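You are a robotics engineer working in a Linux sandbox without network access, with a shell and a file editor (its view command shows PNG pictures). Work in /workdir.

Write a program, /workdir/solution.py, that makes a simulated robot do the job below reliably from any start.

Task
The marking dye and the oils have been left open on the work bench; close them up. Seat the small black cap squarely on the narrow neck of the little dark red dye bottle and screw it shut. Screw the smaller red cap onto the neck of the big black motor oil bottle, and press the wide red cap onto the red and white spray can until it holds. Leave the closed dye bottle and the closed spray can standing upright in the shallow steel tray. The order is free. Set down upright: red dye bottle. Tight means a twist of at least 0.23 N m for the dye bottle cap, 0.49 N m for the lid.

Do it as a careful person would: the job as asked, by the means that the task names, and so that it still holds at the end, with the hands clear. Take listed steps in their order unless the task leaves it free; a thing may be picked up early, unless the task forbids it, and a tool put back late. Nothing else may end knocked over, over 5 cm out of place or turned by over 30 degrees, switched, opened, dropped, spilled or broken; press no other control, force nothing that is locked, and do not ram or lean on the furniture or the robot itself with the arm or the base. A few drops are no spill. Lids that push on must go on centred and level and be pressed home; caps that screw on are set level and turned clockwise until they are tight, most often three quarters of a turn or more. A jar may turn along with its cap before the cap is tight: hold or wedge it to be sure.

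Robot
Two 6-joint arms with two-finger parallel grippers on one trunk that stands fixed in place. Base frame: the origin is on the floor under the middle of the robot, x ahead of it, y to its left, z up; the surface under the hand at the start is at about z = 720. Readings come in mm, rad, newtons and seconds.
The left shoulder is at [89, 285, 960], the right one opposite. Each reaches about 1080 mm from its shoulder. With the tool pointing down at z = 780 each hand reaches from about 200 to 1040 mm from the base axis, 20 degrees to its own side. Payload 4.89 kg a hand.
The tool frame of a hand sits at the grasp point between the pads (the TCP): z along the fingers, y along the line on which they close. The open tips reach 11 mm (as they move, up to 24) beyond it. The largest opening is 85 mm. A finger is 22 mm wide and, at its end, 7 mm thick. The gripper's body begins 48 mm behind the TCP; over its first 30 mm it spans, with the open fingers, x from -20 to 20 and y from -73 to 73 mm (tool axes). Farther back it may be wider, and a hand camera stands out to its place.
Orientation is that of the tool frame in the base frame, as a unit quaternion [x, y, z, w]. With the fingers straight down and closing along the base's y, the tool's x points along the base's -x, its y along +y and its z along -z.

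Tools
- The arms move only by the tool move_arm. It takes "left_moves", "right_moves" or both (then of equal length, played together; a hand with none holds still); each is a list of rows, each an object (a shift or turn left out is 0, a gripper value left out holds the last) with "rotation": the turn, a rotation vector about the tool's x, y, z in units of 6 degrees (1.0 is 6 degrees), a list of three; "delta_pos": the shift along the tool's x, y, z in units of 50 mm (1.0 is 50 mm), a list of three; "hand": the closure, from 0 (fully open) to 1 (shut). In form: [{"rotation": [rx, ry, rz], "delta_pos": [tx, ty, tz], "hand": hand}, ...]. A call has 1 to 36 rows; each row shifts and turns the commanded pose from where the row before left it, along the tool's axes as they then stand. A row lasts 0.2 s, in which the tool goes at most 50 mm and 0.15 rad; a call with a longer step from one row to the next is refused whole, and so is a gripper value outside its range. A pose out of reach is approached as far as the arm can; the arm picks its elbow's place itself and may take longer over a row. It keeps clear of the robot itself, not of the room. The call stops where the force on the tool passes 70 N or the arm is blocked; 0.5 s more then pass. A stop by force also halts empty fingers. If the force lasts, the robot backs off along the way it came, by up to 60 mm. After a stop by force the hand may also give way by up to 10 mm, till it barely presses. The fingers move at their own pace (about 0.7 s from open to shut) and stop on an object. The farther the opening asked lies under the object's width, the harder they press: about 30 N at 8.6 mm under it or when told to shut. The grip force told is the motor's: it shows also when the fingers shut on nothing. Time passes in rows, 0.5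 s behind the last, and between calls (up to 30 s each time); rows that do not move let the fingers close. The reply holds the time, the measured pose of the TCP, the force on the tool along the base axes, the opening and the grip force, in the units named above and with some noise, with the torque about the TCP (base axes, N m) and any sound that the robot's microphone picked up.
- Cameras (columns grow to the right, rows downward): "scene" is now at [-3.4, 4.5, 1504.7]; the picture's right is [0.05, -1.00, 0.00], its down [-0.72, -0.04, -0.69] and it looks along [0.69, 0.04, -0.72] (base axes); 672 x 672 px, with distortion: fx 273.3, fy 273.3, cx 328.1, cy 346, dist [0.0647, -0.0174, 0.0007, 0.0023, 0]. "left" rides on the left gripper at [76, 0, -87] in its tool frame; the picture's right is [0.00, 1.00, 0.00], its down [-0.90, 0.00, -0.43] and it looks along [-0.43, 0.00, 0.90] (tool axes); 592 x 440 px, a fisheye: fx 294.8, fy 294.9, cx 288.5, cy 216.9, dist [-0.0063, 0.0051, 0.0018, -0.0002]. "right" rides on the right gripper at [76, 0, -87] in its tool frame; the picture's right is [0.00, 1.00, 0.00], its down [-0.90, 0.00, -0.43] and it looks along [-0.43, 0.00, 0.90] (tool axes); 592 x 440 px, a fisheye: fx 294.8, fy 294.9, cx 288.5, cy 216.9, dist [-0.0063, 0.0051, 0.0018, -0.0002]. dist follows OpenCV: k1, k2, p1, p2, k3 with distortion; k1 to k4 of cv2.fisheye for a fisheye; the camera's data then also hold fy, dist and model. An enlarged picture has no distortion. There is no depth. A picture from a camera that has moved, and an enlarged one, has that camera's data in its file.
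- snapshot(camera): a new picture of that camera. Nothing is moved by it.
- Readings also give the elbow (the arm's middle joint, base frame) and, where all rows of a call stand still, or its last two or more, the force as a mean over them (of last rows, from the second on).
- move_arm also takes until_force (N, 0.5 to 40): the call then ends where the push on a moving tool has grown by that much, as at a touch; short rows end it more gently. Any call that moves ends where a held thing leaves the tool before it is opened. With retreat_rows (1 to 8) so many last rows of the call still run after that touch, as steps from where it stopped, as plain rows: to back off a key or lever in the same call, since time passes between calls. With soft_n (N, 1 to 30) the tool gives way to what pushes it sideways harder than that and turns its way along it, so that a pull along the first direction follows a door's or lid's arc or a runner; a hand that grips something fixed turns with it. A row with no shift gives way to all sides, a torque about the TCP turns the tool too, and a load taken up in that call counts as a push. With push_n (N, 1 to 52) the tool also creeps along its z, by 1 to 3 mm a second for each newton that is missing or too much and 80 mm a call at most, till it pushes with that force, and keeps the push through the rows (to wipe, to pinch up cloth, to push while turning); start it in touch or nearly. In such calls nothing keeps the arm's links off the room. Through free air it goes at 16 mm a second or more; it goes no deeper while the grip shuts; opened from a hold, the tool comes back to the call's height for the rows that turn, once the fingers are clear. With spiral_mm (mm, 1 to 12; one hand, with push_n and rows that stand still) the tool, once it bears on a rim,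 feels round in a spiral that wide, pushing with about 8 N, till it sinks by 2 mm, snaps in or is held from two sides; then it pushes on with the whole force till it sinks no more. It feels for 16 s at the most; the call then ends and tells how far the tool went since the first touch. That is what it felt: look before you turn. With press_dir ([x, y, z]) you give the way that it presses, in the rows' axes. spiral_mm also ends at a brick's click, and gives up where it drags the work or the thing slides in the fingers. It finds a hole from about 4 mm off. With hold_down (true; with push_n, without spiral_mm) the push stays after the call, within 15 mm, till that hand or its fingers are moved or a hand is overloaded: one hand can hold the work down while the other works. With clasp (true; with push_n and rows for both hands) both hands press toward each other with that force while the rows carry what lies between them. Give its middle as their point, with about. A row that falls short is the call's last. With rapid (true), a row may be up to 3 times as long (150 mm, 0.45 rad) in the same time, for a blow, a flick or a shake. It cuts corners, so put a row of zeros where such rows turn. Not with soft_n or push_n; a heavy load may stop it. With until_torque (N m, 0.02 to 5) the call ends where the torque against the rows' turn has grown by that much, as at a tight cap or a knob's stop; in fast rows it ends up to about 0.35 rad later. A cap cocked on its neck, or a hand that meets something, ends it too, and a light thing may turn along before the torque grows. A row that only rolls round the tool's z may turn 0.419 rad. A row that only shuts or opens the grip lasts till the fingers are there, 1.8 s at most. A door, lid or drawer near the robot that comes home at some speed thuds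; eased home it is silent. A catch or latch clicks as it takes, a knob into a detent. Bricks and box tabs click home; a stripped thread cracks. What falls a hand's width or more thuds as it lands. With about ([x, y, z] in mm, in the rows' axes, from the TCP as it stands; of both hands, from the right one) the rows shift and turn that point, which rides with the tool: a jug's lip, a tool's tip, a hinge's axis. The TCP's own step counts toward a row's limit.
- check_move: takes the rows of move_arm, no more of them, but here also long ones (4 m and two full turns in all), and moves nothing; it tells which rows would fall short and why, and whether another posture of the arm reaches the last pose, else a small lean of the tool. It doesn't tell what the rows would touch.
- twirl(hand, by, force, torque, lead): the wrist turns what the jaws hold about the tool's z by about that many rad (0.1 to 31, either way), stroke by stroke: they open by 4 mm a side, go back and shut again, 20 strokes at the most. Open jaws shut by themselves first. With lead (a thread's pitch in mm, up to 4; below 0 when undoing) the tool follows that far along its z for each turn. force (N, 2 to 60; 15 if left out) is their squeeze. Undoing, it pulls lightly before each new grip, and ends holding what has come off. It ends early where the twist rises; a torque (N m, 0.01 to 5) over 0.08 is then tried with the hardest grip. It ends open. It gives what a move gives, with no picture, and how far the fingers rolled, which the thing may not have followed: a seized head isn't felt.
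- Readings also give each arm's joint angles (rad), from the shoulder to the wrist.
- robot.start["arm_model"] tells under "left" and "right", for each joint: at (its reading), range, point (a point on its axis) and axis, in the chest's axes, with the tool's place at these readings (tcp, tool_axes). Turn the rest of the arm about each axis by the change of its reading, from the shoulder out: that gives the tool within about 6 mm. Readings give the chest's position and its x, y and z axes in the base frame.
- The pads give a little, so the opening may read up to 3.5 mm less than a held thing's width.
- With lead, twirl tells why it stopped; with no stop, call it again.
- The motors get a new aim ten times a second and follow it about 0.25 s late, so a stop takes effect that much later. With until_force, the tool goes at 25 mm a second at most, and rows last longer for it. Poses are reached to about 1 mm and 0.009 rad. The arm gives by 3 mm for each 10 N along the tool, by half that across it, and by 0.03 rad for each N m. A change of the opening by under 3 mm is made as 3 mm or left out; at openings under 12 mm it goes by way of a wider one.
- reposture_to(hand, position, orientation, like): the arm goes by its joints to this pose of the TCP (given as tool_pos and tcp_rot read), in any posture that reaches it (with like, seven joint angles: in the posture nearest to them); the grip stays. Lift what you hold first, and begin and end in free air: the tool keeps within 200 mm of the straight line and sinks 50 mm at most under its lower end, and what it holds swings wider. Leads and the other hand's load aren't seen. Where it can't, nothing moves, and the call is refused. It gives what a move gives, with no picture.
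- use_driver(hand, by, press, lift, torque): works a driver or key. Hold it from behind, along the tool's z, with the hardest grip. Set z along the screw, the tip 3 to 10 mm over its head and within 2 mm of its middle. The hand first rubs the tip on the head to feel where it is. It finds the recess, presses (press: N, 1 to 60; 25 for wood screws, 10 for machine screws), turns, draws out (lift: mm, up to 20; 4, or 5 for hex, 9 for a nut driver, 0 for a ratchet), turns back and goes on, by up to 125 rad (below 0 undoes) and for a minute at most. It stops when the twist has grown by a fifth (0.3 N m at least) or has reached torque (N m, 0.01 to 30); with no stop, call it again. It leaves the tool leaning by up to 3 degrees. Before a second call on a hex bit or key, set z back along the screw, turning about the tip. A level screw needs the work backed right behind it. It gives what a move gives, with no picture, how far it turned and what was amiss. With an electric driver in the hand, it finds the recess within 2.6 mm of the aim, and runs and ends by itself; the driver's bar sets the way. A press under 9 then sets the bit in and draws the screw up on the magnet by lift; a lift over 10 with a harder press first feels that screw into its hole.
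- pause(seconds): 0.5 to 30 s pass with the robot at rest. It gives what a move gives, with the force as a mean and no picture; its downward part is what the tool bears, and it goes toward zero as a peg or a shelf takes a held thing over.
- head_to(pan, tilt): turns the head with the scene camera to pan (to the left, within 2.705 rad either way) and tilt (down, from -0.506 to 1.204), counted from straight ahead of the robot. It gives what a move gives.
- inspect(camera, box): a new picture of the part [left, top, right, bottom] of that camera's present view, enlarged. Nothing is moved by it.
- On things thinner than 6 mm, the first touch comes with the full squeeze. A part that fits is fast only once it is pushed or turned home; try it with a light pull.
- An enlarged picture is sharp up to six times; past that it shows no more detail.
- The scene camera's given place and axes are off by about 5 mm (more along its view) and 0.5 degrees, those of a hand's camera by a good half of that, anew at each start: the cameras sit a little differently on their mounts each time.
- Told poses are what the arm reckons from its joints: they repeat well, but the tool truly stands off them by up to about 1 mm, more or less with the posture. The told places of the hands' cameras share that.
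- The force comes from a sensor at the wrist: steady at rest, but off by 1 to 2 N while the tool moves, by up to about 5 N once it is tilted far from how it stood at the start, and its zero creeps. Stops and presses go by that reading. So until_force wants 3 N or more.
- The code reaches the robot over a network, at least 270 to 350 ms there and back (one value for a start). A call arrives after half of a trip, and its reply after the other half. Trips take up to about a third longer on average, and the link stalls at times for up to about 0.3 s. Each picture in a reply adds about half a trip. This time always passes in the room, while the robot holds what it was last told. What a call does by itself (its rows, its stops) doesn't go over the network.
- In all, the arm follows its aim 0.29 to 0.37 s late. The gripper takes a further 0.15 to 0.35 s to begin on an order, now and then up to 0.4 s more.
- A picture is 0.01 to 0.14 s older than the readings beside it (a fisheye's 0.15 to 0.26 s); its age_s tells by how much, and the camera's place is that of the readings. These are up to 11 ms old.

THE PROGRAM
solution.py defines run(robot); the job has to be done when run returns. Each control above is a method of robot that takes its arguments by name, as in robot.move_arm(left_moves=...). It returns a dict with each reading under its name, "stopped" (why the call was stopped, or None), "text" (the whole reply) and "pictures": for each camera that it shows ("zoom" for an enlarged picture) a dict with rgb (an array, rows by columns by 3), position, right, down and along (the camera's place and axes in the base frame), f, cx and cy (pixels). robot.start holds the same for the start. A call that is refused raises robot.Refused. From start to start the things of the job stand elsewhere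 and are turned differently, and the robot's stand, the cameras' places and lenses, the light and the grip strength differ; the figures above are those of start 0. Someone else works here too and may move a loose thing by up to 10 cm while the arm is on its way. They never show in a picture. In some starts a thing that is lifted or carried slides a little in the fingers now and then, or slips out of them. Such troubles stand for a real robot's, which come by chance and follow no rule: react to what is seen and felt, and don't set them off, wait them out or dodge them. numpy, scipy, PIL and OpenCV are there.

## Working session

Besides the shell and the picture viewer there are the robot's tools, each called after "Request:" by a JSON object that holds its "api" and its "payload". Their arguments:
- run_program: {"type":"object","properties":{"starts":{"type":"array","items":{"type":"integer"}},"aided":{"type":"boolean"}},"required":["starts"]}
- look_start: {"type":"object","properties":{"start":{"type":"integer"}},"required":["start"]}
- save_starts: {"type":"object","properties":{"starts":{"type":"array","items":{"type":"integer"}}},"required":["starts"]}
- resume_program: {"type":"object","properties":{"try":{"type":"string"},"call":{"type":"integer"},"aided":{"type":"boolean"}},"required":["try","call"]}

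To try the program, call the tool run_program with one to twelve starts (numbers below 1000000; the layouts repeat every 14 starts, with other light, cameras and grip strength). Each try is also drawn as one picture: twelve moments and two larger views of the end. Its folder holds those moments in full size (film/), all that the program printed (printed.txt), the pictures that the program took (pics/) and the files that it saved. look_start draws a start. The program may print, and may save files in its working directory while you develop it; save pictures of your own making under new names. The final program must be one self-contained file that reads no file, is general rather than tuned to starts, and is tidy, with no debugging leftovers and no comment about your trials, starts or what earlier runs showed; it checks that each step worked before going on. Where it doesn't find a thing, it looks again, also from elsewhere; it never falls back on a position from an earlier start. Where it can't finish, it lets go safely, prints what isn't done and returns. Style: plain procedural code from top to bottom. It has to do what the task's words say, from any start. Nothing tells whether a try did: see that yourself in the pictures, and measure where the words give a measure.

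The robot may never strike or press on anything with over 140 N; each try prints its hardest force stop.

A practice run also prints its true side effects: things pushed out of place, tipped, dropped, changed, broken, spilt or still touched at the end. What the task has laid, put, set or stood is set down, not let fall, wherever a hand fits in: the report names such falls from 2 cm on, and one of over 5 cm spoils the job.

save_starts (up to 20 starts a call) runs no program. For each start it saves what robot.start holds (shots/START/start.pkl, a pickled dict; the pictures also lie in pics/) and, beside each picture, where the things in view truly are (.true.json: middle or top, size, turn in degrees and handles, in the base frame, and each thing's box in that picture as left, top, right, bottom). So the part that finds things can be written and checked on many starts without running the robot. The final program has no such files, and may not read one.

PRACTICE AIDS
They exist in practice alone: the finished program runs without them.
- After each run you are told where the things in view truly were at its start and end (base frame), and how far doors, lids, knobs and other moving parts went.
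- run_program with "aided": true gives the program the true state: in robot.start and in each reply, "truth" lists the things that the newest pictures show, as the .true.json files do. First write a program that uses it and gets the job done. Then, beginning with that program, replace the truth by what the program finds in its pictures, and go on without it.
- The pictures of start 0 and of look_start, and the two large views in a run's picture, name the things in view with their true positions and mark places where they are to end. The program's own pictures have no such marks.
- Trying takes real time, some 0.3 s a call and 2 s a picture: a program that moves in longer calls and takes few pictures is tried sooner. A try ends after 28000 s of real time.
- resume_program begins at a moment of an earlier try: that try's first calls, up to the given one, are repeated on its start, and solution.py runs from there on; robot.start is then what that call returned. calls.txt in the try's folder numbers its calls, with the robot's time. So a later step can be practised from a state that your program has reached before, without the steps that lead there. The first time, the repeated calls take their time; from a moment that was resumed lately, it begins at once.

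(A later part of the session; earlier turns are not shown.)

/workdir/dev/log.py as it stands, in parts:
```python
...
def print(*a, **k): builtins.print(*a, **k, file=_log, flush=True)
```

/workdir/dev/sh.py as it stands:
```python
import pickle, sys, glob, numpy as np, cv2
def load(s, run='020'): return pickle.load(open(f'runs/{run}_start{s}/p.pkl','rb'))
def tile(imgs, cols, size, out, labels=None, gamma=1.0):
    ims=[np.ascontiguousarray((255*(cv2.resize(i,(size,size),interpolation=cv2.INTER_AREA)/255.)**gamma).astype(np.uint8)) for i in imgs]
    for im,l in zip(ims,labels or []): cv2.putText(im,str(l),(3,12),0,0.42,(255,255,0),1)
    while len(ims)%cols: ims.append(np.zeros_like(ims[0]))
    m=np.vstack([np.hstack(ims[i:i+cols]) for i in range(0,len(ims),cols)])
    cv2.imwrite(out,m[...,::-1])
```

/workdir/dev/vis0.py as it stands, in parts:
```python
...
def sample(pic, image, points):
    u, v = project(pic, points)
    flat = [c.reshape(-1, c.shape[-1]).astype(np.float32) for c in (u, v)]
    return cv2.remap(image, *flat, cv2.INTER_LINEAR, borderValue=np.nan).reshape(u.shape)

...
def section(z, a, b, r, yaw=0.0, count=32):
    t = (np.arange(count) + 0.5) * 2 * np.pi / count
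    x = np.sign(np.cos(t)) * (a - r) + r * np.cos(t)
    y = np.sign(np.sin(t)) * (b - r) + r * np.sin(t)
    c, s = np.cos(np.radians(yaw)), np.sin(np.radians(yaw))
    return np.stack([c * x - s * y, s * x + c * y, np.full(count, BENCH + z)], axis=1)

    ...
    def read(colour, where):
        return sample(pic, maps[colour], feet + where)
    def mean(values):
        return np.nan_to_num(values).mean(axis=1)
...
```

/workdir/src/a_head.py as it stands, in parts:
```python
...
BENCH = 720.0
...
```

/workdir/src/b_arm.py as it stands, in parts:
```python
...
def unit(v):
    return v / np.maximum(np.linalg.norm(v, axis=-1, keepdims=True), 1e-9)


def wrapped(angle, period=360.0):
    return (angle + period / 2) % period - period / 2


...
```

View /workdir/dev/a.png

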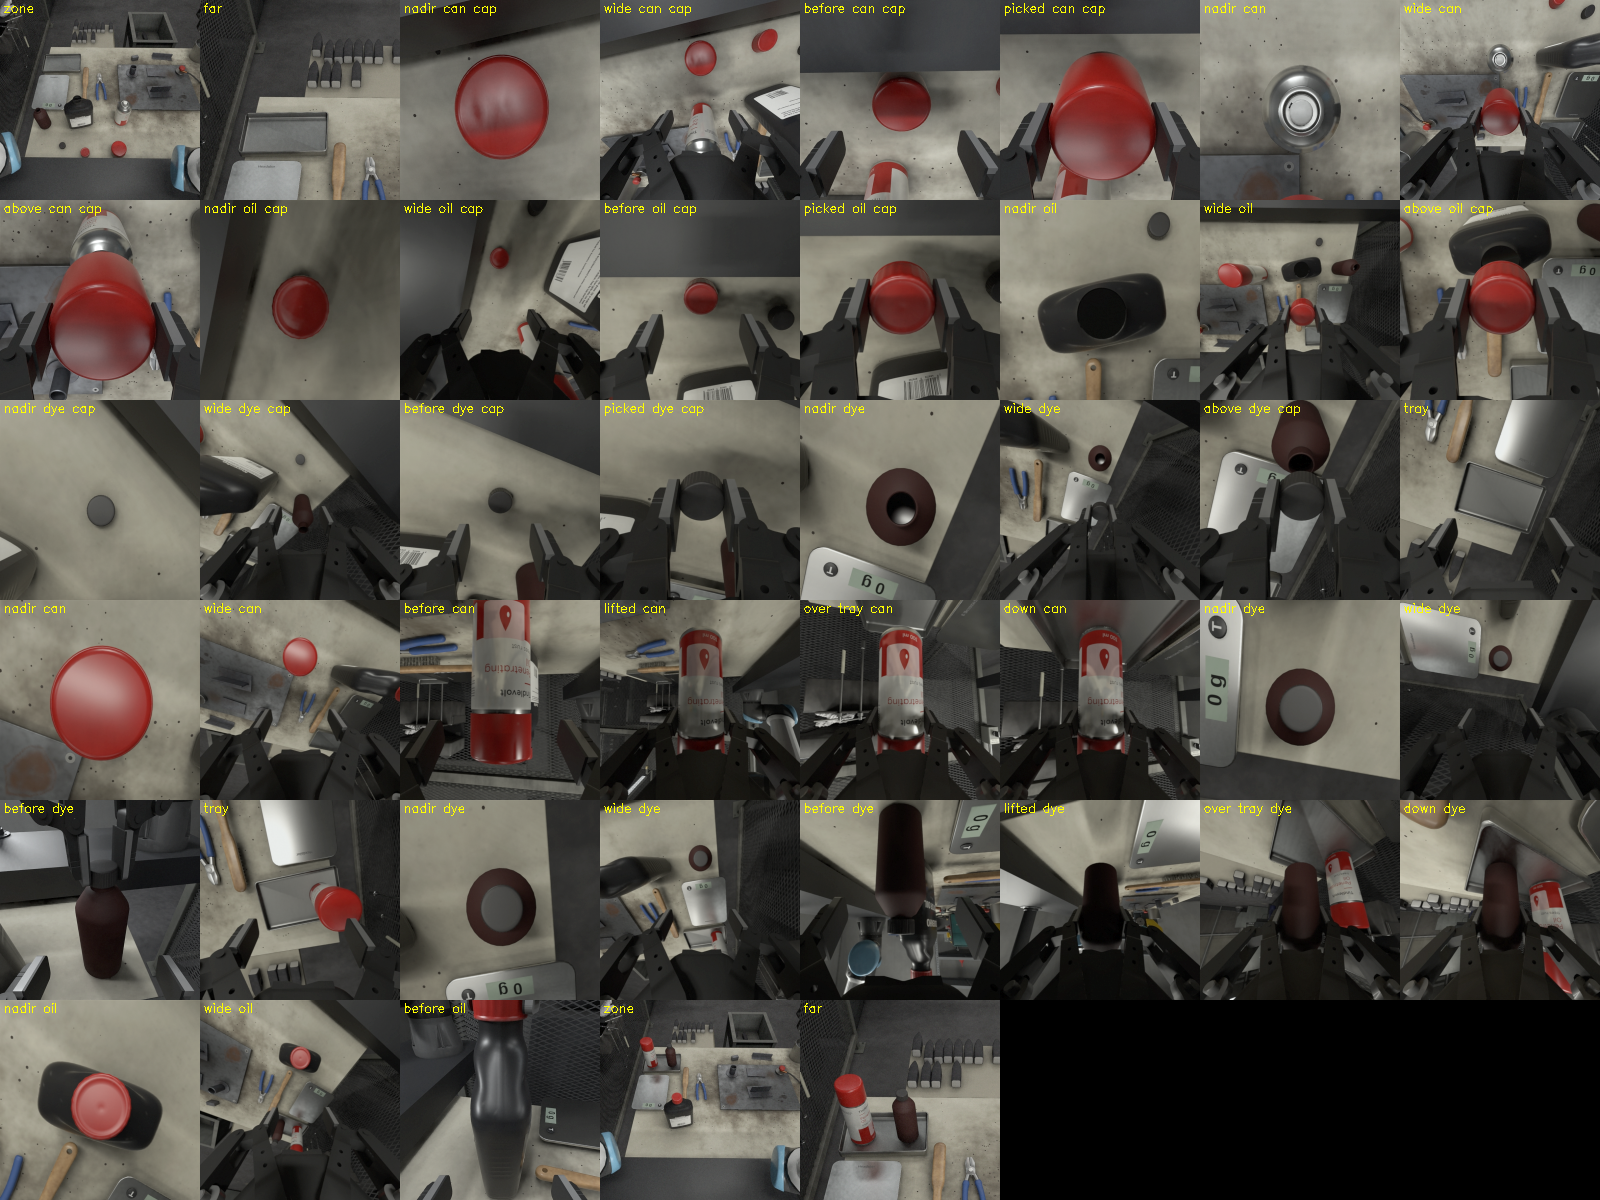

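```bash
cd /workdir; python - <<'E'
exec(open('dev/sh.py').read())
ims=[]
for s in (28,30,31,32,33,34):
    P=load(s); ims.append(P[0][1]['rgb'][110:590,60:540])
tile(ims,3,520,'dev/a.png')
E
```

```text
(no output)
```

View /workdir/dev/a.png

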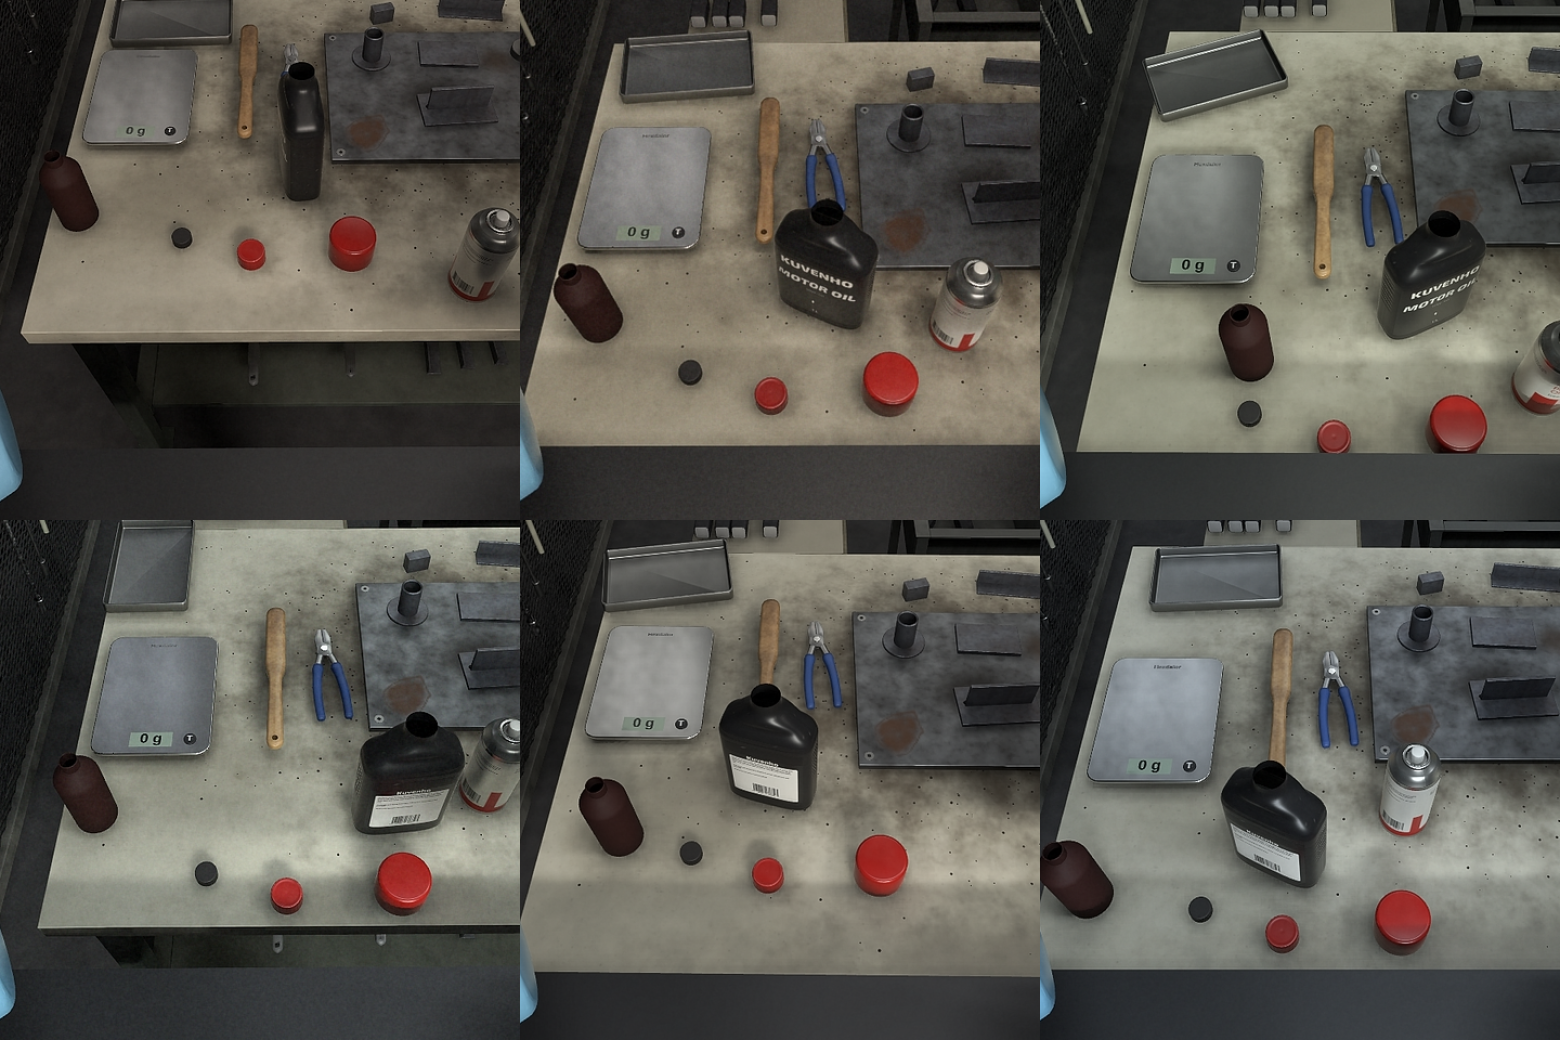

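```bash
cd /workdir; python - <<'E'
exec(open('dev/sh.py').read())
exec(open('src/a_head.py').read())
P=load(29); p=P[0][1]; print({k:(v if k not in('rgb','true') else '') for k,v in p.items()}); print(p['true'].keys(), p['true']['can'])
P=load(1,'013'); print(type(P), P.keys() if isinstance(P,dict) else ''); print({k:(v if k not in('rgb',) else '') for k,v in P['can_nad'].items()} if isinstance(P,dict) else '')
ims=[];L=[]
for s in (28,30,31,32,33,34):
    for l,p in load(s):
        if l in('before can','before dye','before oil','before can cap','tray'): ims.append(p['rgb']); L.append(f'{s} {l}')
tile(ims[:40],8,200,'dev/a.png',L,0.8)
E
```

```text
{'position': array([ -11.3,   -0. , 1493.4]), 'right': array([-2.e-04, -1.e+00,  0.e+00]), 'down': array([-8.138e-01,  1.000e-04, -5.811e-01]), 'along': array([ 5.811e-01, -1.000e-04, -8.138e-01]), 'f': 590.6, 'cx': 324.9, 'cy': 293.1, 'age_s': 0.047, 'rgb': '', 'true': ''}
dict_keys(['dye', 'tray', 'oil', 'can']) {'name': 'penetrating oil can', 'centre': [358.0, -118.0, 801.0], 'size': [66.0, 66.0, 162.0], 'yaw': -31.0, 'tilt': 0, 'foot_top_z': [720.0, 881.0]}
<class 'dict'> dict_keys(['zone', 'tray', 'left', 'tray_hand', 'right', 'can_wide', 'can_obl', 'can_nad', 'oil_wide', 'oil_obl', 'oil_nad', 'dye_wide', 'dye_obl', 'dye_nad'])
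{'position': array([ 341.8, -123.2, 1042.2]), 'right': array([-0.3453,  0.9385, -0.0012]), 'down': array([0.8484, 0.3127, 0.4269]), 'along': array([ 0.401 ,  0.1463, -0.9042]), 'f': 901.4, 'cx': 299.6, 'cy': 665.1, 'age_s': 0.221, 'rgb': '', 'truth': [{'name': 'marking dye bottle', 'centre': [332.0, 238.0, 789.0], 'size': [56.0, 56.0, 139.0], 'yaw': 5.0, 'tilt': 0, 'foot_top_z': [720.0, 859.0]}, {'name': 'steel parts tray', 'centre': [715.0, 205.0, 731.0], 'size': [220.0, 140.0, 22.0], 'yaw': -88.0, 'tilt': 0, 'foot_top_z': [720.0, 742.0]}, {'name': 'motor oil bottle', 'centre': [341.0, 72.0, 831.0], 'size': [117.0, 58.0, 223.0], 'yaw': 103.0, 'tilt': 0, 'foot_top_z': [720.0, 943.0]}, {'name': 'penetrating oil can', 'centre': [358.0, -118.0, 801.0], 'size': [66.0, 66.0, 162.0], 'yaw': -31.0, 'tilt': 0, 'foot_top_z': [720.0, 881.0]}, {'name': 'pliers', 'centre': [552.0, -28.0, 728.0], 'size': [173.0, 40.0, 16.0], 'yaw': 5.0, 'tilt': 1, 'foot_top_z': [718.0, 737.0], 'handles': [[511.0, -24.0, 727.0]]}, {'name': 'lid', 'centre': [210.0, -95.0, 743.0], 'size': [66.0, 66.0, 46.0], 'yaw': -90.0, 'tilt': 0, 'foot_top_z': [720.0, 765.0]}, {'name': 'wire brush', 'centre': [535.0, 60.0, 740.0], 'size': [266.0, 30.0, 40.0], 'yaw': 0.0, 'tilt': 0, 'foot_top_z': [720.0, 760.0], 'handles': [[459.0, 60.0, 753.0]]}, {'name': 'steel pipe foot', 'centre': [640.0, -200.0, 759.0], 'size': [68.0, 68.0, 55.0], 'yaw': -90.0, 'tilt': 0, 'foot_top_z': [732.0, 787.0]}, {'name': 'steel tee bracket', 'centre': [515.0, -330.0, 757.0], 'size': [120.0, 70.0, 51.0], 'yaw': -86.0, 'tilt': 0, 'foot_top_z': [732.0, 783.0]}, {'name': 'lid', 'centre': [200.0, 45.0, 731.0], 'size': [40.0, 40.0, 22.0], 'yaw': -90.0, 'tilt': 0, 'foot_top_z': [720.0, 742.0]}, {'name': 'worn dressing stone', 'centre': [765.0, 525.0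, 1059.0], 'size': [36.0, 50.0, 83.0], 'yaw': -65.0, 'tilt': 0, 'foot_top_z': [1018.0, 1101.0]}, {'name': 'bench scale tare button', 'centre': [424.0, 180.0, 739.0], 'handles': [[424.0, 180.0, 741.0]], 'moves': 'slides', 'axis': [0.0, 0.0, -1.0], 'now': -0.0, 'shut_open': [0.0, 2.0]}, {'name': 'dye bottle cap', 'centre': [230.0, 145.0, 727.0], 'size': [28.0, 28.0, 14.0], 'yaw': -90.0, 'tilt': 0, 'foot_top_z': [720.0, 734.0]}, {'name': 'worn dressing stone', 'centre': [780.0, 600.0, 1055.0], 'size': [50.0, 70.0, 75.0], 'yaw': -100.0, 'tilt': 0, 'foot_top_z': [1018.0, 1093.0]}, {'name': 'steel base plate', 'centre': [645.0, -335.0, 736.0], 'size': [100.0, 60.0, 8.0], 'yaw': -93.0, 'tilt': 0, 'foot_top_z': [732.0, 740.0]}, {'name': 'bench scale', 'centre': [510.0, 235.0, 729.0], 'size': [170.0, 220.0, 18.0], 'yaw': -90.0, 'tilt': 0, 'foot_top_z': [720.0, 738.0]}], 'places': {'dye': array([332., 238.,   5.]), 'tray': array([715., 205., -88.]), 'oil': array([341.,  72., 103.]), 'can': array([ 358., -118.,  -31.]), 'dye cap': array([230., 145., -90.]), 'oil cap': array([200.,  45., -90.]), 'can cap': array([210., -95., -90.])}, 'tool': (array([414.1, -96.9, 956.5]), array([[-0.93867368, -0.34478809, -0.00359   ],
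       [-0.34478009,  0.93867969, -0.00267098],
       [ 0.00429078, -0.00126941, -0.99998999]]))}
```

View /workdir/dev/a.png

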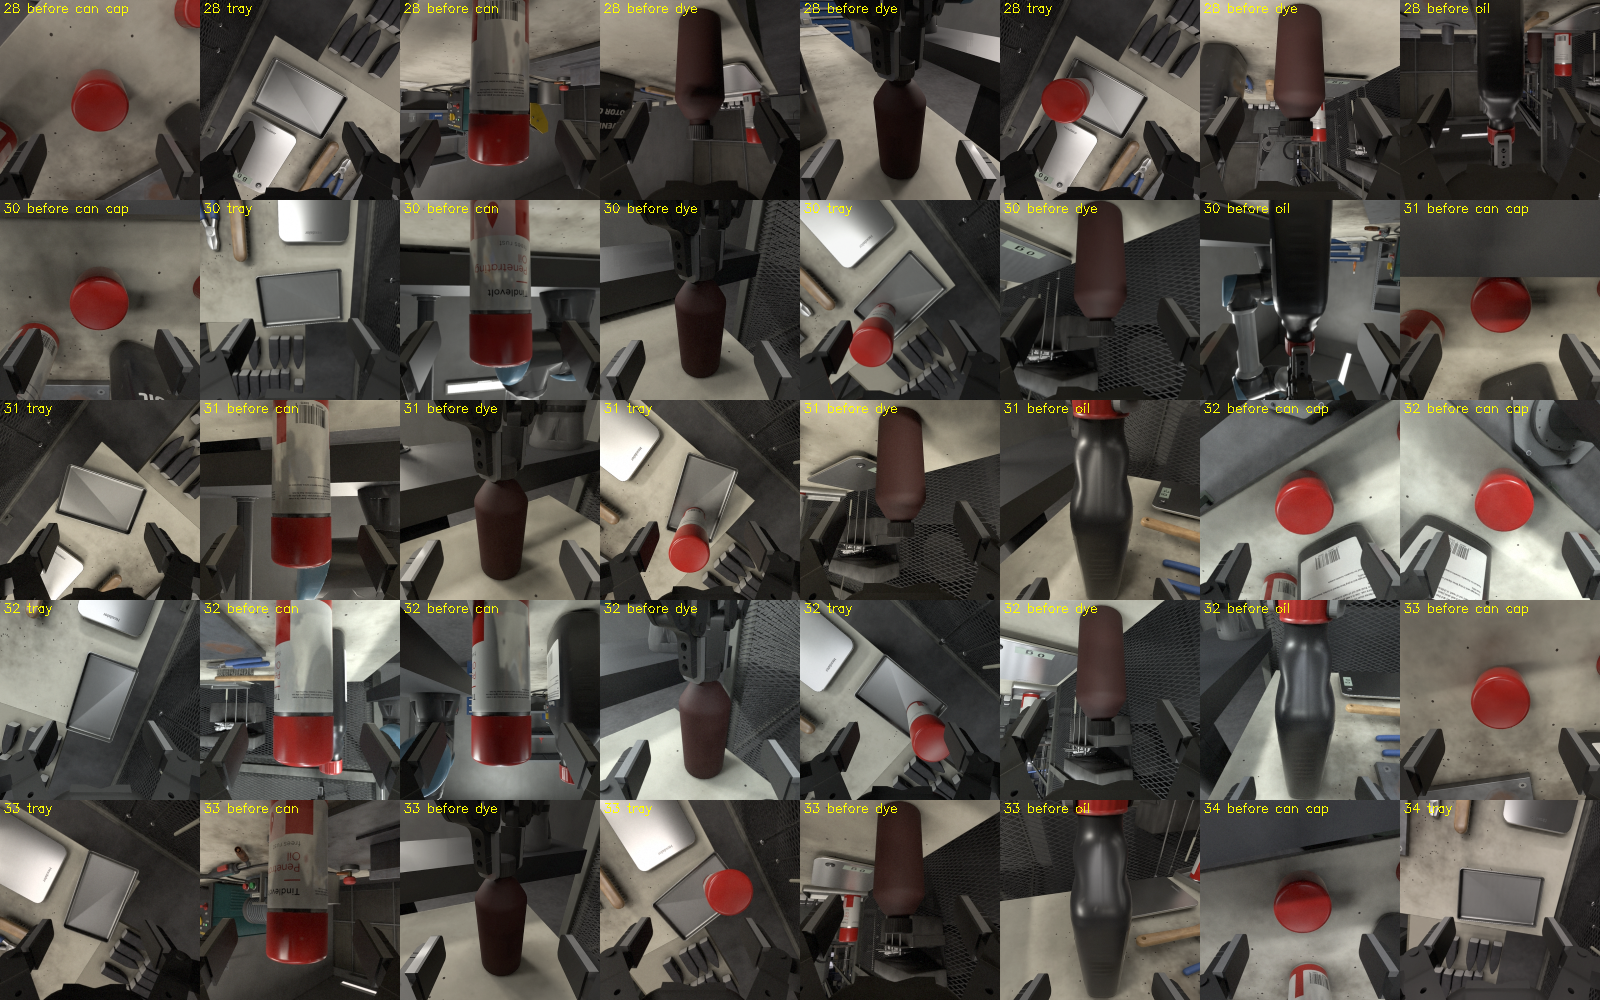

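```bash
cd /workdir; cat > dev/data.py <<'E'
# all labelled pictures: list of (start, label, pic, places, closed)
import pickle, glob, json, numpy as np
def dataset(runs=('020',), old=True):
    D=[]
    for run in runs:
      for f in sorted(glob.glob(f'runs/{run}_start*/p.pkl')):
        s=int(f.split('start')[1].split('/')[0]); P=pickle.load(open(f,'rb'))
        first={}
        for l,p in P:
            for k,t in p['true'].items(): first.setdefault(k,t)
        closed=set(); held=None
        for l,p in P:
            T={**first,**p['true']}
            if l.startswith(('picked','lifted')): held=l.split(' ',1)[1]
            elif held and not l.startswith(('above','over','down')) and not ('cap' in held and l.split(' ',1)[-1]==held[:3]):
                if 'cap' in held and l.split(' ',1)[-1]!=held and l!='zone': closed.add(held[:3])
                held=None
            pl={k:np.array([*t['centre'][:2],t['yaw']],float) for k,t in T.items() if k!=held and not('cap' in k and k[:3] in closed) and t['tilt']<5}
            D.append((s,l,p,pl,set(closed)))
    if old:
      for f in sorted(glob.glob('runs/013_start*/p.pkl')):
        s=int(f.split('start')[1].split('/')[0]); P=pickle.load(open(f,'rb')); pl=P['dye_nad']['places']
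        for k,v in P.items():
            for p in (v if isinstance(v,list) else [v]):
                l={'tray':'far','tray_hand':'tray','left':'scan','right':'scan'}.get(k,k)
                if '_' in l: l={'nad':'nadir','wide':'wide','obl':'obl'}[l[4:]]+' '+l[:3]
                D.append((s,l,p,pl,set()))
    return D
E
cat > /tmp/st.py <<'E'
exec(open('dev/data.py').read()); exec(open('dev/vis0.py').read())
D=dataset(); print(len(D))
S={}
for s,l,p,pl,closed in D:
    if l in('zone','far') or l.startswith(('cal ','picked','above','lifted','over','down')): continue
    img=cv2.GaussianBlur(p['rgb'].astype(np.float32),(0,0),1.0)
    px=img[::6,::6].reshape(-1,3); o=np.argsort(px.min(axis=1)); ref=np.median(px[o[int(.7*len(o)):int(.95*len(o))]],axis=0)
    S.setdefault('ref',[]).append([(ref[0]-ref[1])/(ref[0]+ref[1]),(ref[2]-ref[1])/(ref[2]+ref[1]),ref.mean()/255]*1)
    for n in pl:
        if l.split(' ',1)[-1]!=n and l!='scan': continue
        z,a,b,r={'dye':(106,23,23,23),'oil':(178,42,22,14),'can':(138,23,23,23),'dye cap':(13,8,8,8),'oil cap':(20,16,16,16),'can cap':(43,28,28,28),'tray':(4,85,45,6)}[n]
        if n=='can' and n in closed: continue
        pts=section(z,a,b,r,pl[n][2])+[*pl[n][:2],0]
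        c=np.stack([sample(p,np.ascontiguousarray(img[...,k]),pts[None])[0] for k in range(3)],1)
        if np.isnan(c).any(): continue
        c=c/ref
        t=(c[:,0]-c[:,1])/(c[:,0]+c[:,1]+.05); u=(c[:,2]-c[:,1])/(c[:,2]+c[:,1]+.05)
        S.setdefault(n+(' scan' if l=='scan' else ''),[]).append([np.median(t),np.median(u),np.median(c.mean(1))])
for n,v in sorted(S.items()): print('%-14s'%n,len(v),*[np.percentile(np.array(v)[:,k],[0,5,50,95,100]).round(2) for k in range(3)])
E
python /tmp/st.py
```

```text
Traceback (most recent call last):
  File "/tmp/st.py", line 2, in <module>
    D=dataset(); print(len(D))
  File "<string>", line 22, in dataset
KeyError: 'dye_nad'
```

```bash
cd /workdir; sed -i "s/P=pickle.load(open(f,'rb')); pl=P\['dye_nad'\]\['places'\]/P=pickle.load(open(f,'rb')); pl=[v for v in P.values() if isinstance(v,dict)][-1]['places']/" dev/data.py; python /tmp/st.py
```

```text
615
can            37 [-0.02 -0.02 -0.01 -0.   -0.  ] [0.02 0.02 0.03 0.03 0.04] [0.35 0.36 0.43 0.63 0.65]
can cap        24 [0.43 0.44 0.55 0.62 0.64] [-0.04 -0.02 -0.    0.01  0.03] [0.34 0.38 0.5  0.59 0.71]
can cap scan   13 [0.16 0.36 0.53 0.58 0.58] [-0.02 -0.01 -0.    0.03  0.03] [0.45 0.45 0.49 0.57 0.58]
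can scan       12 [-0.02 -0.02 -0.01 -0.01 -0.01] [0.02 0.02 0.03 0.04 0.04] [0.39 0.4  0.44 0.56 0.56]
dye            79 [0.12 0.15 0.21 0.23 0.24] [-0.01 -0.01  0.01  0.03  0.03] [0.11 0.14 0.2  0.34 0.61]
dye cap        21 [-0.01 -0.01 -0.    0.03  0.03] [0.   0.01 0.05 0.05 0.06] [0.1  0.13 0.38 0.48 0.51]
dye cap scan   12 [-0.01 -0.01 -0.01 -0.   -0.  ] [0.04 0.04 0.04 0.05 0.05] [0.33 0.34 0.46 0.56 0.6 ]
dye scan       9 [0.16 0.17 0.2  0.21 0.22] [0.01 0.01 0.02 0.03 0.03] [0.16 0.17 0.18 0.23 0.23]
oil            56 [-0.02 -0.01 -0.    0.01  0.01] [0.01 0.02 0.03 0.05 0.07] [0.16 0.18 0.24 0.46 0.69]
oil cap        21 [0.22 0.23 0.4  0.56 0.6 ] [-0.02 -0.01  0.02  0.05  0.05] [0.24 0.33 0.47 0.74 0.77]
oil cap scan   7 [0.05 0.06 0.29 0.42 0.44] [-0.01 -0.01  0.02  0.05  0.05] [0.24 0.24 0.61 0.68 0.7 ]
oil scan       3 [-0.01 -0.01 -0.   -0.   -0.  ] [0.04 0.04 0.04 0.05 0.05] [0.19 0.19 0.23 0.23 0.23]
ref            381 [-0.02 -0.01  0.02  0.04  0.05] [-0.09 -0.08 -0.06 -0.03 -0.  ] [0.16 0.37 0.49 0.63 0.76]
tray           21 [-0.02 -0.02 -0.02 -0.   -0.  ] [0.02 0.02 0.04 0.05 0.05] [0.52 0.56 0.68 0.9  1.15]
tray scan      4 [-0.02 -0.01 -0.01 -0.01 -0.01] [0.04 0.04 0.05 0.06 0.06] [0.55 0.56 0.59 0.75 0.78]
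```

```bash
cd /workdir; cat > src/d_see.py <<'E'


# ---------------------------------------------------------------- finding things in a picture

def pixels_of(picture, points):
    rays = points - picture['position']
    depth = np.maximum(rays @ picture['along'], 1.0)
    return np.stack([picture['cx'] + picture['f'] * (rays @ picture['right']) / depth,
                     picture['cy'] + picture['f'] * (rays @ picture['down']) / depth], axis=-1).astype(np.float32)


def sample(image, pixels):
    return cv2.remap(image, pixels, None, cv2.INTER_LINEAR)


def ramp(values, low, high):
    return np.clip((values - low) / (high - low), 0, 1)


def study(picture, point):
    """Add maps of the colours and of the edges' directions, as sharp as 2 mm at that point."""
    blur = max(1.0, 1.8 * picture['f'] / ((point - picture['position']) @ picture['along']))
    image = picture['rgb'].astype(np.float32)
    pixels = image[::6, ::6].reshape(-1, 3)
    bright = np.argsort(pixels.min(axis=1))[int(0.7 * len(pixels)):int(0.95 * len(pixels))]
    image /= np.median(pixels[bright], axis=0) + 1
    r, g, b = np.moveaxis(cv2.GaussianBlur(image, (0, 0), 0.6 * blur), 2, 0)
    light, tint, blue = (r + g + b) / 3, (r - g) / (r + g + 0.05), (b - g) / (b + g + 0.05)
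    reddish, neutral = ramp(tint, 0.05, 0.12) * ramp(blue, -0.1, -0.05), ramp(np.abs(tint), 0.1, 0.05)
    red = reddish * np.maximum(ramp(tint, 0.27, 0.38), ramp(light, 0.42, 0.55))
    picture.update({'red': red, 'maroon': reddish - red, 'black': neutral * ramp(light, 0.8, 0.5),
                    'grey': neutral * ramp(blue, 0.0, 0.025), 'bench': ramp(blue, 0.025, 0.01) * ramp(light, 0.3, 0.45)})
    logs = cv2.GaussianBlur(np.log(image + 0.15), (0, 0), blur)
    down, right = np.gradient(logs * blur, axis=(0, 1))
    twice = ((right + 1j * down) ** 2).mean(axis=2)
    twice /= np.abs(twice) + 0.03 * np.sqrt(np.abs(twice)) + 1e-9
    picture['edges'] = np.dstack([twice.real, twice.imag]).astype(np.float32)
    return picture


def section(height, length, width, corner, yaw, count=32):
    turn = (np.arange(count) + 0.5) * 2 * np.pi / count
    rim = np.sign(np.cos(turn)) * (length - corner) + 1j * np.sign(np.sin(turn)) * (width - corner) + corner * np.exp(1j * turn)
    rim *= np.exp(1j * np.radians(yaw))
    return np.stack([rim.real, rim.imag, np.full(count, BENCH + height)], axis=1)


def outline(picture, shape, place, count=48):
    """Points along the thing's outline, counted from its foot, and the outward direction at each."""
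    corners = np.vstack([section(*level, place[2]) for level in shape])
    rays = corners + [*place[:2], 0.0] - picture['position']
    view = unit(rays.mean(axis=0))
    across = unit(np.cross(view, picture['down']))
    axes = np.stack([across, np.cross(view, across)])
    flat = (rays @ axes.T) / (rays @ view)[:, None]
    loop = cv2.convexHull((1000 * flat).astype(np.float32), returnPoints=False)[:, 0]
    loop = np.append(loop, loop[0])
    steps = np.diff(flat[loop], axis=0)
    way = np.append(0, np.cumsum(np.linalg.norm(steps, axis=1)))
    marks = (np.arange(count) + 0.5) * way[-1] / count
    along = unit(steps[np.searchsorted(way, marks) - 1])
    points = np.stack([np.interp(marks, way, corners[loop, k]) for k in range(3)], axis=1)
    return points, np.stack([along[:, 1], -along[:, 0]], axis=1) @ axes


def likeness(picture, look, place, shifts):
    """How well the picture shows a thing of that look at each shift from the place, from 0 to 1."""
    shape, bands = LOOKS[look]
    points, outward = outline(picture, shape, place)
    feet = np.c_[shifts + place[:2], np.zeros(len(shifts))][:, None]
    normals = np.diff(pixels_of(picture, [*place[:2], 0.0] + np.array([points, points + outward])), axis=0)[0] @ [1, 1j]
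    twice = (normals / np.abs(normals)) ** 2
    edges = sample(picture['edges'], pixels_of(picture, feet + points))
    edge = (edges[..., 0] * twice.real + edges[..., 1] * twice.imag).mean(axis=1)
    inside, paints = pixels_of(picture, feet + points - 3.5 * outward), []
    for colour, low, high in bands:
        band = (points[:, 2] - BENCH >= low) & (points[:, 2] - BENCH <= high)
        if band.sum() > 3:
            paints.append(sample(picture[colour], inside)[:, band].mean(axis=1))
    score = np.maximum(edge, 0) * np.sqrt(np.mean(paints, axis=0) * (0.2 + 0.8 * np.min(paints, axis=0)))
    if 'cap' in look:
        score *= 0.3 + 0.7 * sample(picture['bench'], pixels_of(picture, feet + points + 7.0 * outward)).mean(axis=1)
    return score


def grid(reach, step):
    line = np.arange(-reach, reach + step / 2, step)
    return np.stack(np.meshgrid(line, line), axis=-1).reshape(-1, 2)


def best_near(picture, look, place, reach, step, turns):
    shifts, best = grid(reach, step), (-1.0, place)
    for turn in turns if look in ('oil', 'tray') else [0.0]:
        scores = likeness(picture, look, place + [0, 0, turn], shifts)
        if scores.max() > best[0]:
            best = (scores.max(), place + np.append(shifts[scores.argmax()], turn))
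    return best


def candidates(picture, look, middles, reach=32):
    """Where a thing of that look may stand within reach of the middles, as (likeness, place), best first."""
    seeds = [best_near(picture, look, np.array([x, y, 0.0]), reach, 4, range(0, 180, 10)) for x, y in middles]
    found = []
    for _, place in sorted(seeds, key=lambda seed: -seed[0])[:5]:
        _, place = best_near(picture, look, place, 6, 2, (-6, -3, 0, 3, 6))
        found.append(best_near(picture, look, place, 2, 1, (-2, -1, 0, 1, 2)))
    return sorted(found, key=lambda entry: -entry[0])
E
cat > dev/looks.py <<'E'
def rounds(*rings): return [(z, r, r, r) for z, r in rings]
LOOKS = {
    'dye cap': (rounds((0, 14), (13, 14), (14, 13)), [('black', 0, 14)]),
    'oil cap': (rounds((0, 20), (20.5, 20), (22, 18.5)), [('red', 0, 22)]),
    'can cap': (rounds((0, 33), (43, 33), (46, 30)), [('red', 0, 46)]),
    'dye': (rounds((0, 26), (3, 28), (99, 28), (112, 23), (125, 12)), [('maroon', 0, 120)]),
    'can': (rounds((0, 33), (125, 33), (138, 26), (146, 16)), [('red', 0, 3), ('grey', 110, 146)]),
    'closed can': (rounds((0, 33), (173, 33), (176, 30)), [('red', 0, 3), ('grey', 70, 120), ('red', 135, 176)]),
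    'oil': ([(0, 55, 26, 12), (5, 58.5, 29, 14), (160, 58.5, 29, 14), (180, 48, 26, 16), (200, 17, 17, 17)], [('black', 0, 195)]),
    'tray': ([(0, 108, 68, 6), (22, 110, 70, 6)], [('grey', 0, 22)]),
}
E
cat > dev/t3.py <<'E'
import time,sys
exec(open('dev/data.py').read()); exec(open('src/a_head.py').read()); exec(open('src/b_arm.py').read()); exec(open('dev/looks.py').read()); exec(open('src/d_see.py').read())
D=[d for d in dataset() if d[1] in('zone','far')]
Z=[(x,y) for x in range(200,700,64) for y in range(-460,400,64)]; F=[(x,y) for x in range(650,1060,64) for y in range(30,360,64)]
for s,l,p,pl,closed in D:
    t0=time.time(); o='%2d %s'%(s,l)
    study(p,np.array([430,-20,760.]) if l=='zone' else np.array([850,180,720.]))
    for n in pl:
        far=pl[n][0]>680
        if far!=(l=='far'): continue
        C=candidates(p,'closed can' if n=='can' and n in closed else n,F if far else Z)
        good=[c for c in C if np.linalg.norm(c[1][:2]-pl[n][:2])<32]; bad=[c for c in C if np.linalg.norm(c[1][:2]-pl[n][:2])>=32]
        o+=' |%s %.2f/%.2f'%(n,good[0][0] if good else 0,bad[0][0] if bad else 0)
        if good: o+=' %.0f,%.0f'%(*(good[0][1][:2]-pl[n][:2]),)+(',%.0f'%wrapped(good[0][1][2]-pl[n][2],180) if n in('oil','tray') else '')
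        if bad and (not good or bad[0][0]>0.75*good[0][0]): o+=' !!%s'%bad[0][1].round()
    print(o,'%.1fs'%(time.time()-t0))
E
python dev/t3.py
```

```text
28 zone |dye 0.73/0.17 -4,-2 |oil 0.55/0.53 -5,-6,-5 !![213.  97.  92.] |can 0.24/0.12 3,2 |can cap 0.76/0.09 -1,1 |dye cap 0.90/0.35 -3,-1 |oil cap 0.84/0.37 -1,0 3.5s
28 far |tray 0.47/0.49 -16,0,0 !![760. 247.   0.] 1.0s
28 zone |oil 0.45/0.50 1,1,-7 !![213.  96.  92.] 2.6s
28 far |dye 0.67/0.29 -4,2 |tray 0.34/0.45 7,1,1 !![761. 246.  -1.] |can 0.54/0.10 -8,1 1.1s
29 zone |dye 0.83/0.12 -2,4 |oil 0.41/0.27 -9,1,-11 |can 0.43/0.12 -6,2 |oil cap 0.48/0.32 -3,4 |can cap 0.37/0.11 -5,5 |dye cap 0.89/0.31 -4,4 3.5s
29 far |tray 0.52/0.41 -9,-2,-1 !![966. 235.   0.] 1.0s
29 zone |oil 0.34/0.39 -9,1,-11 !![687. 318.  23.] 2.6s
29 far |dye 0.71/0.32 -7,-1 |tray 0.34/0.28 -9,-2,-1 !![971. 235.   0.] |can 0.56/0.14 -1,1 1.1s
30 zone |dye 0.85/0.13 7,-2 |oil 0.48/0.29 5,-7,10 |can 0.30/0.13 8,-9 |can cap 0.64/0.10 6,-7 |oil cap 0.68/0.37 8,-5 |dye cap 0.89/0.28 6,-5 3.5s
30 far |tray 0.44/0.40 10,-2,1 !![974. 225.  91.] 1.0s
30 zone |oil 0.39/0.28 9,-6,-2 2.7s
30 far |dye 0.66/0.17 15,-1 |tray 0.00/0.33 !![833. 212.  96.] |can 0.41/0.10 21,-1 1.1s
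31 zone |dye 0.92/0.08 -2,-8 |oil 0.39/0.33 -4,-9,8 !![ 484. -275.   89.] |can 0.22/0.12 -4,-9 |can cap 0.34/0.05 -4,-7 |oil cap 0.41/0.29 -1,-8 |dye cap 0.89/0.24 -3,-8 3.6s
31 far |tray 0.35/0.39 17,-5,0 !![1024.  228.    0.] 1.1s
31 zone |oil 0.33/0.33 -4,-9,7 !![ 484. -275.   89.] 2.6s
31 far |tray 0.25/0.26 14,-2,0 !![1025.  260.    0.] |can 0.33/0.10 1,-10 1.1s
32 zone |dye 0.79/0.17 2,3 |oil 0.43/0.30 3,2,8 |can 0.22/0.13 9,-2 |can cap 0.55/0.09 5,0 |oil cap 0.68/0.36 6,0 |dye cap 0.90/0.25 3,2 3.6s
32 far |tray 0.47/0.37 27,7,1 !![1.074e+03 2.460e+02 1.000e+00] 1.0s
32 zone |dye 0.78/0.16 3,4 |oil 0.44/0.31 3,2,8 |can 0.29/0.12 9,-2 |can cap 0.09/0.55 7,1 !![ 275. -138.    0.] |oil cap 0.68/0.37 6,1 |dye cap 0.90/0.24 3,2 3.6s
32 far |tray 0.45/0.30 27,7,0 1.0s
32 zone |oil 0.38/0.31 4,2,5 !![ 440. -164.   96.] 2.7s
32 far |dye 0.70/0.34 8,6 |tray 0.32/0.27 26,9,0 !![623. 209.   1.] |can 0.33/0.08 14,7 1.1s
33 zone |dye 0.87/0.17 -1,-1 |oil 0.45/0.31 -8,-2,-13 |can 0.31/0.13 -5,-3 |can cap 0.76/0.10 -5,0 |oil cap 0.82/0.43 -4,-1 |dye cap 0.89/0.30 -4,-1 3.6s
33 far |tray 0.48/0.42 -7,-6,0 !![ 1.031e+03  2.830e+02 -1.000e+00] 1.1s
33 zone |oil 0.39/0.31 -9,-1,-12 !![ 481. -222.   96.] 2.6s
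33 far |dye 0.67/0.20 -1,-4 |tray 0.32/0.32 10,-2,0 !![906. 220.  13.] |can 0.61/0.11 -1,-4 1.1s
34 zone |dye 0.86/0.16 2,5 |oil 0.44/0.28 -2,3,-7 |can 0.37/0.13 3,2 |can cap 0.55/0.15 1,2 |oil cap 0.67/0.33 3,3 |dye cap 0.90/0.28 1,4 3.5s
34 far |tray 0.49/0.44 3,6,0 !![1.036e+03 2.990e+02 1.000e+00] 1.0s
34 zone |oil 0.37/0.28 -4,2,-7 !![ 492. -261.   97.] 2.7s
34 far |dye 0.69/0.50 14,6 |tray 0.34/0.31 23,8,0 !![896. 161.   9.] |can 0.65/0.12 14,8 1.2s
 1 zone |dye 0.81/0.13 1,6 |oil 0.39/0.31 0,5,-1 !![ 444. -303.   90.] |can 0.30/0.12 -1,6 |dye cap 0.88/0.28 0,5 |oil cap 0.51/0.34 2,5 |can cap 0.38/0.10 2,5 3.6s
 1 far |tray 0.53/0.42 -3,8,-1 !![975. 250.   1.] 1.0s
10 zone |dye 0.91/0.14 3,6 |oil 0.45/0.26 6,6,-1 |can 0.22/0.10 7,5 |dye cap 0.87/0.24 3,6 |oil cap 0.67/0.40 4,6 |can cap 0.61/0.08 3,6 3.5s
10 far |tray 0.56/0.37 -3,11,1 1.0s
12 zone |dye 0.87/0.14 -3,-6 |oil 0.46/0.29 -7,-8,8 |can 0.37/0.12 3,-13 |dye cap 0.90/0.30 -3,-7 |oil cap 0.83/0.39 -2,-9 |can cap 0.77/0.13 -1,-11 3.6s
12 far |tray 0.49/0.37 3,-7,1 !![620. 269.   0.] 1.0s
 3 zone |dye 0.91/0.09 0,-5 |oil 0.42/0.33 -3,-4,13 !![ 490. -274.   90.] |can 0.26/0.11 1,-9 |dye cap 0.89/0.27 -1,-6 |oil cap 0.44/0.29 1,-7 |can cap 0.35/0.05 0,-7 3.6s
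 3 far |tray 0.40/0.38 3,-4,0 !![1029.  238.    0.] 1.0s
 4 zone |dye 0.82/0.17 -4,6 |oil 0.42/0.30 -4,7,11 |can 0.23/0.19 -1,7 !![ 289. -141.    0.] |dye cap 0.90/0.23 -4,6 |oil cap 0.66/0.35 -1,6 |can cap 0.54/0.08 -4,6 3.5s
 4 far |tray 0.52/0.42 -8,8,1 !![1.059e+03 2.490e+02 1.000e+00] 1.0s
 8 zone |dye 0.90/0.14 9,8 |oil 0.46/0.30 4,3,-10 |can 0.34/0.12 7,0 |dye cap 0.89/0.22 7,8 |oil cap 0.73/0.32 7,7 |can cap 0.58/0.10 4,3 3.6s
 8 far |tray 0.27/0.29 20,11,0 !![ 1.055e+03  2.980e+02 -1.000e+00] 1.0s
 9 zone |dye 0.82/0.25 7,8 |oil 0.47/0.27 13,9,2 |can 0.15/0.13 11,6 !![ 436. -142.    0.] |dye cap 0.89/0.22 8,7 |oil cap 0.64/0.39 11,6 |can cap 0.56/0.06 10,7 3.6s
 9 far |tray 0.48/0.38 7,13,1 !![879. 172.  87.] 1.0s
```

```bash
cd /workdir; cat > dev/t4.py <<'E'
import time,sys
exec(open('dev/data.py').read()); exec(open('dev/sh.py').read()); exec(open('src/a_head.py').read()); exec(open('src/b_arm.py').read()); exec(open('dev/looks.py').read()); exec(open('src/d_see.py').read())
def overlay(p,look,place,g=0.55,sections=False):
    im=np.ascontiguousarray((255*(p['rgb']/255.)**g).astype(np.uint8))
    pts,_=outline(p,LOOKS[look][0],place,90)
    for u,v in pixels_of(p,pts+[*place[:2],0]): cv2.circle(im,(int(u),int(v)),1,(0,255,0),-1)
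    return im
if __name__=='__main__':
    D=dataset(); ims=[]
    for s,l,p,pl,closed in D:
        if l=='obl oil' and len(ims)<7 or (l=='before oil' and s in(31,32)): ims.append(overlay(p,'oil',pl['oil']))
    for s,l,p,pl,closed in D:
        if l=='obl can' and len(ims)<12: ims.append(overlay(p,'can',pl['can']))
    tile(ims,4,400,'dev/a.png')
E
python dev/t4.py
```

```text
(no output)
```

View /workdir/dev/a.png

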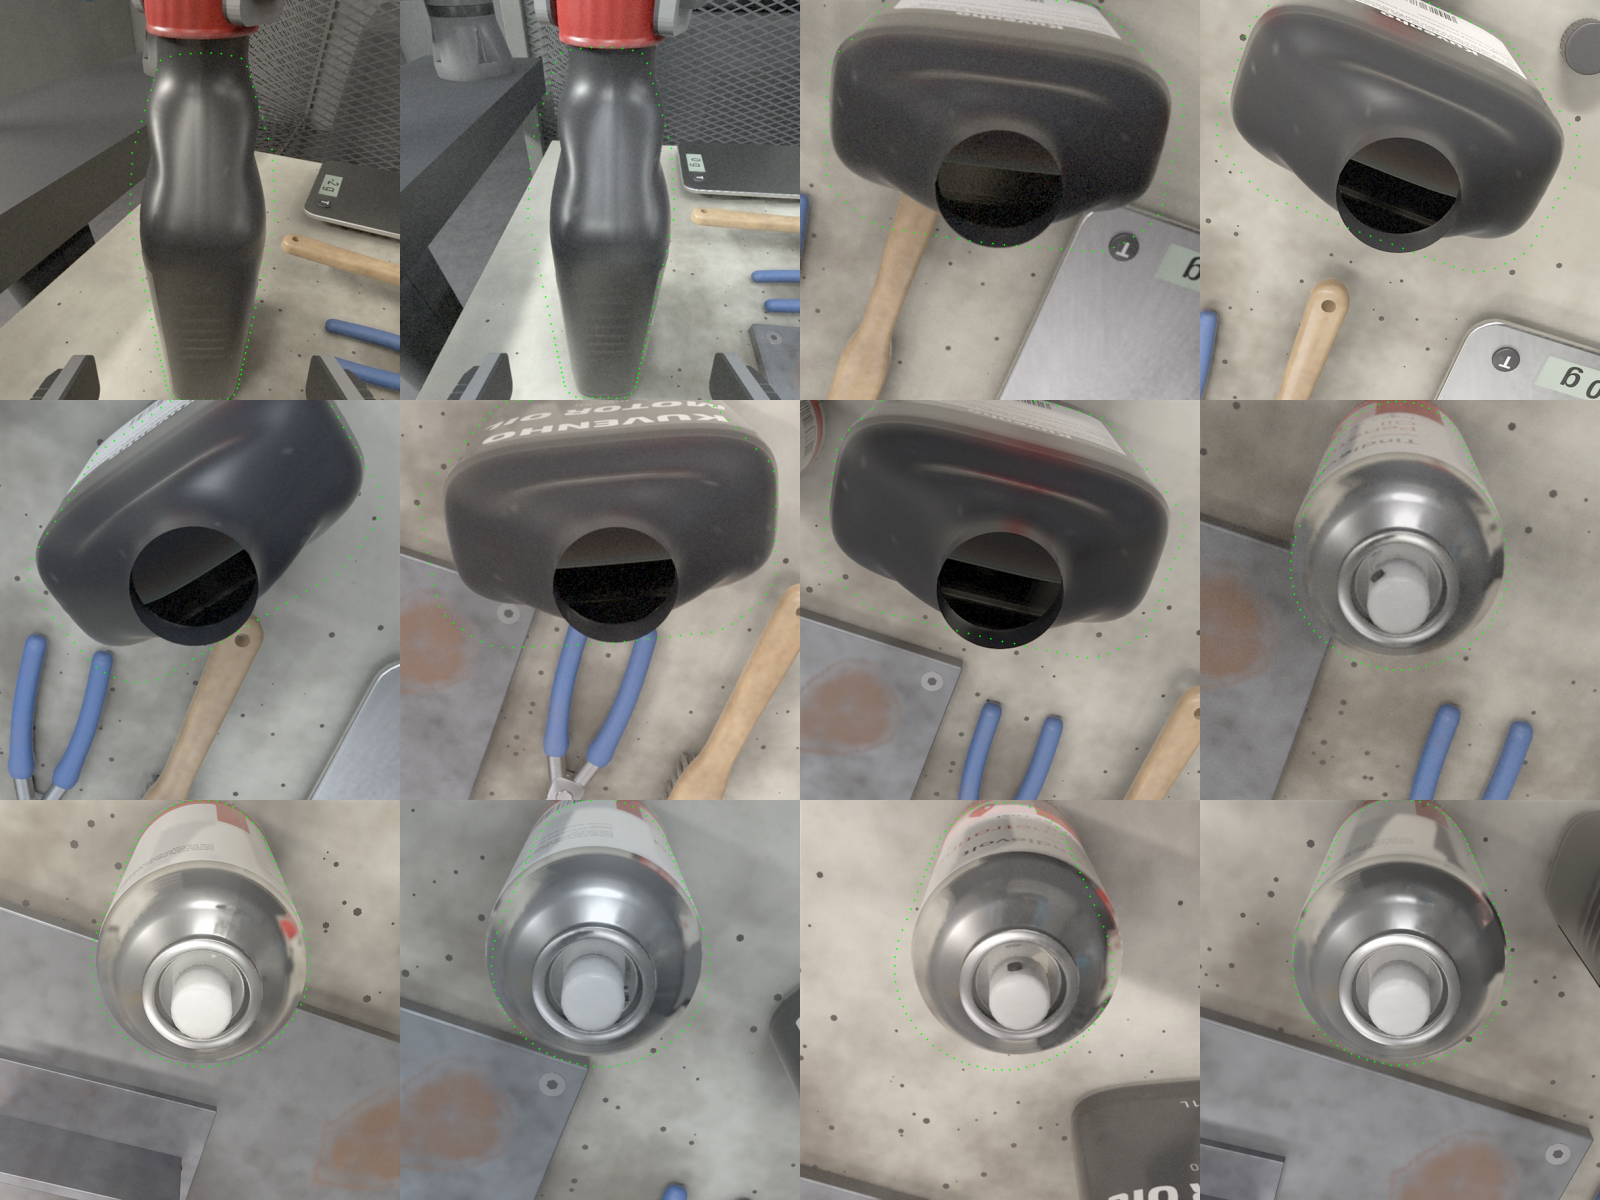

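```bash
cd /workdir; cat > /tmp/v.py <<'E'
__name__='x'
exec(open('dev/t4.py').read())
D=dataset(); ims=[]
for s,l,p,pl,closed in D:
    if l=='far' and not closed and s in(28,31,32,8,9,3):
        u,v=pixels_of(p,np.array([*pl['tray'][:2],730.])).astype(int); ims.append(p['rgb'][max(v-200,0):v+200,max(u-200,0):u+200])
for s,l,p,pl,closed in D:
    if l=='tray' and pl['can'][0]<600 and s in(28,31,32,8,9,3): ims.append(overlay(p,'tray',pl['tray'],0.8))
tile(ims,4,400,'dev/a.png')
E
python /tmp/v.py
```

```text
(no output)
```

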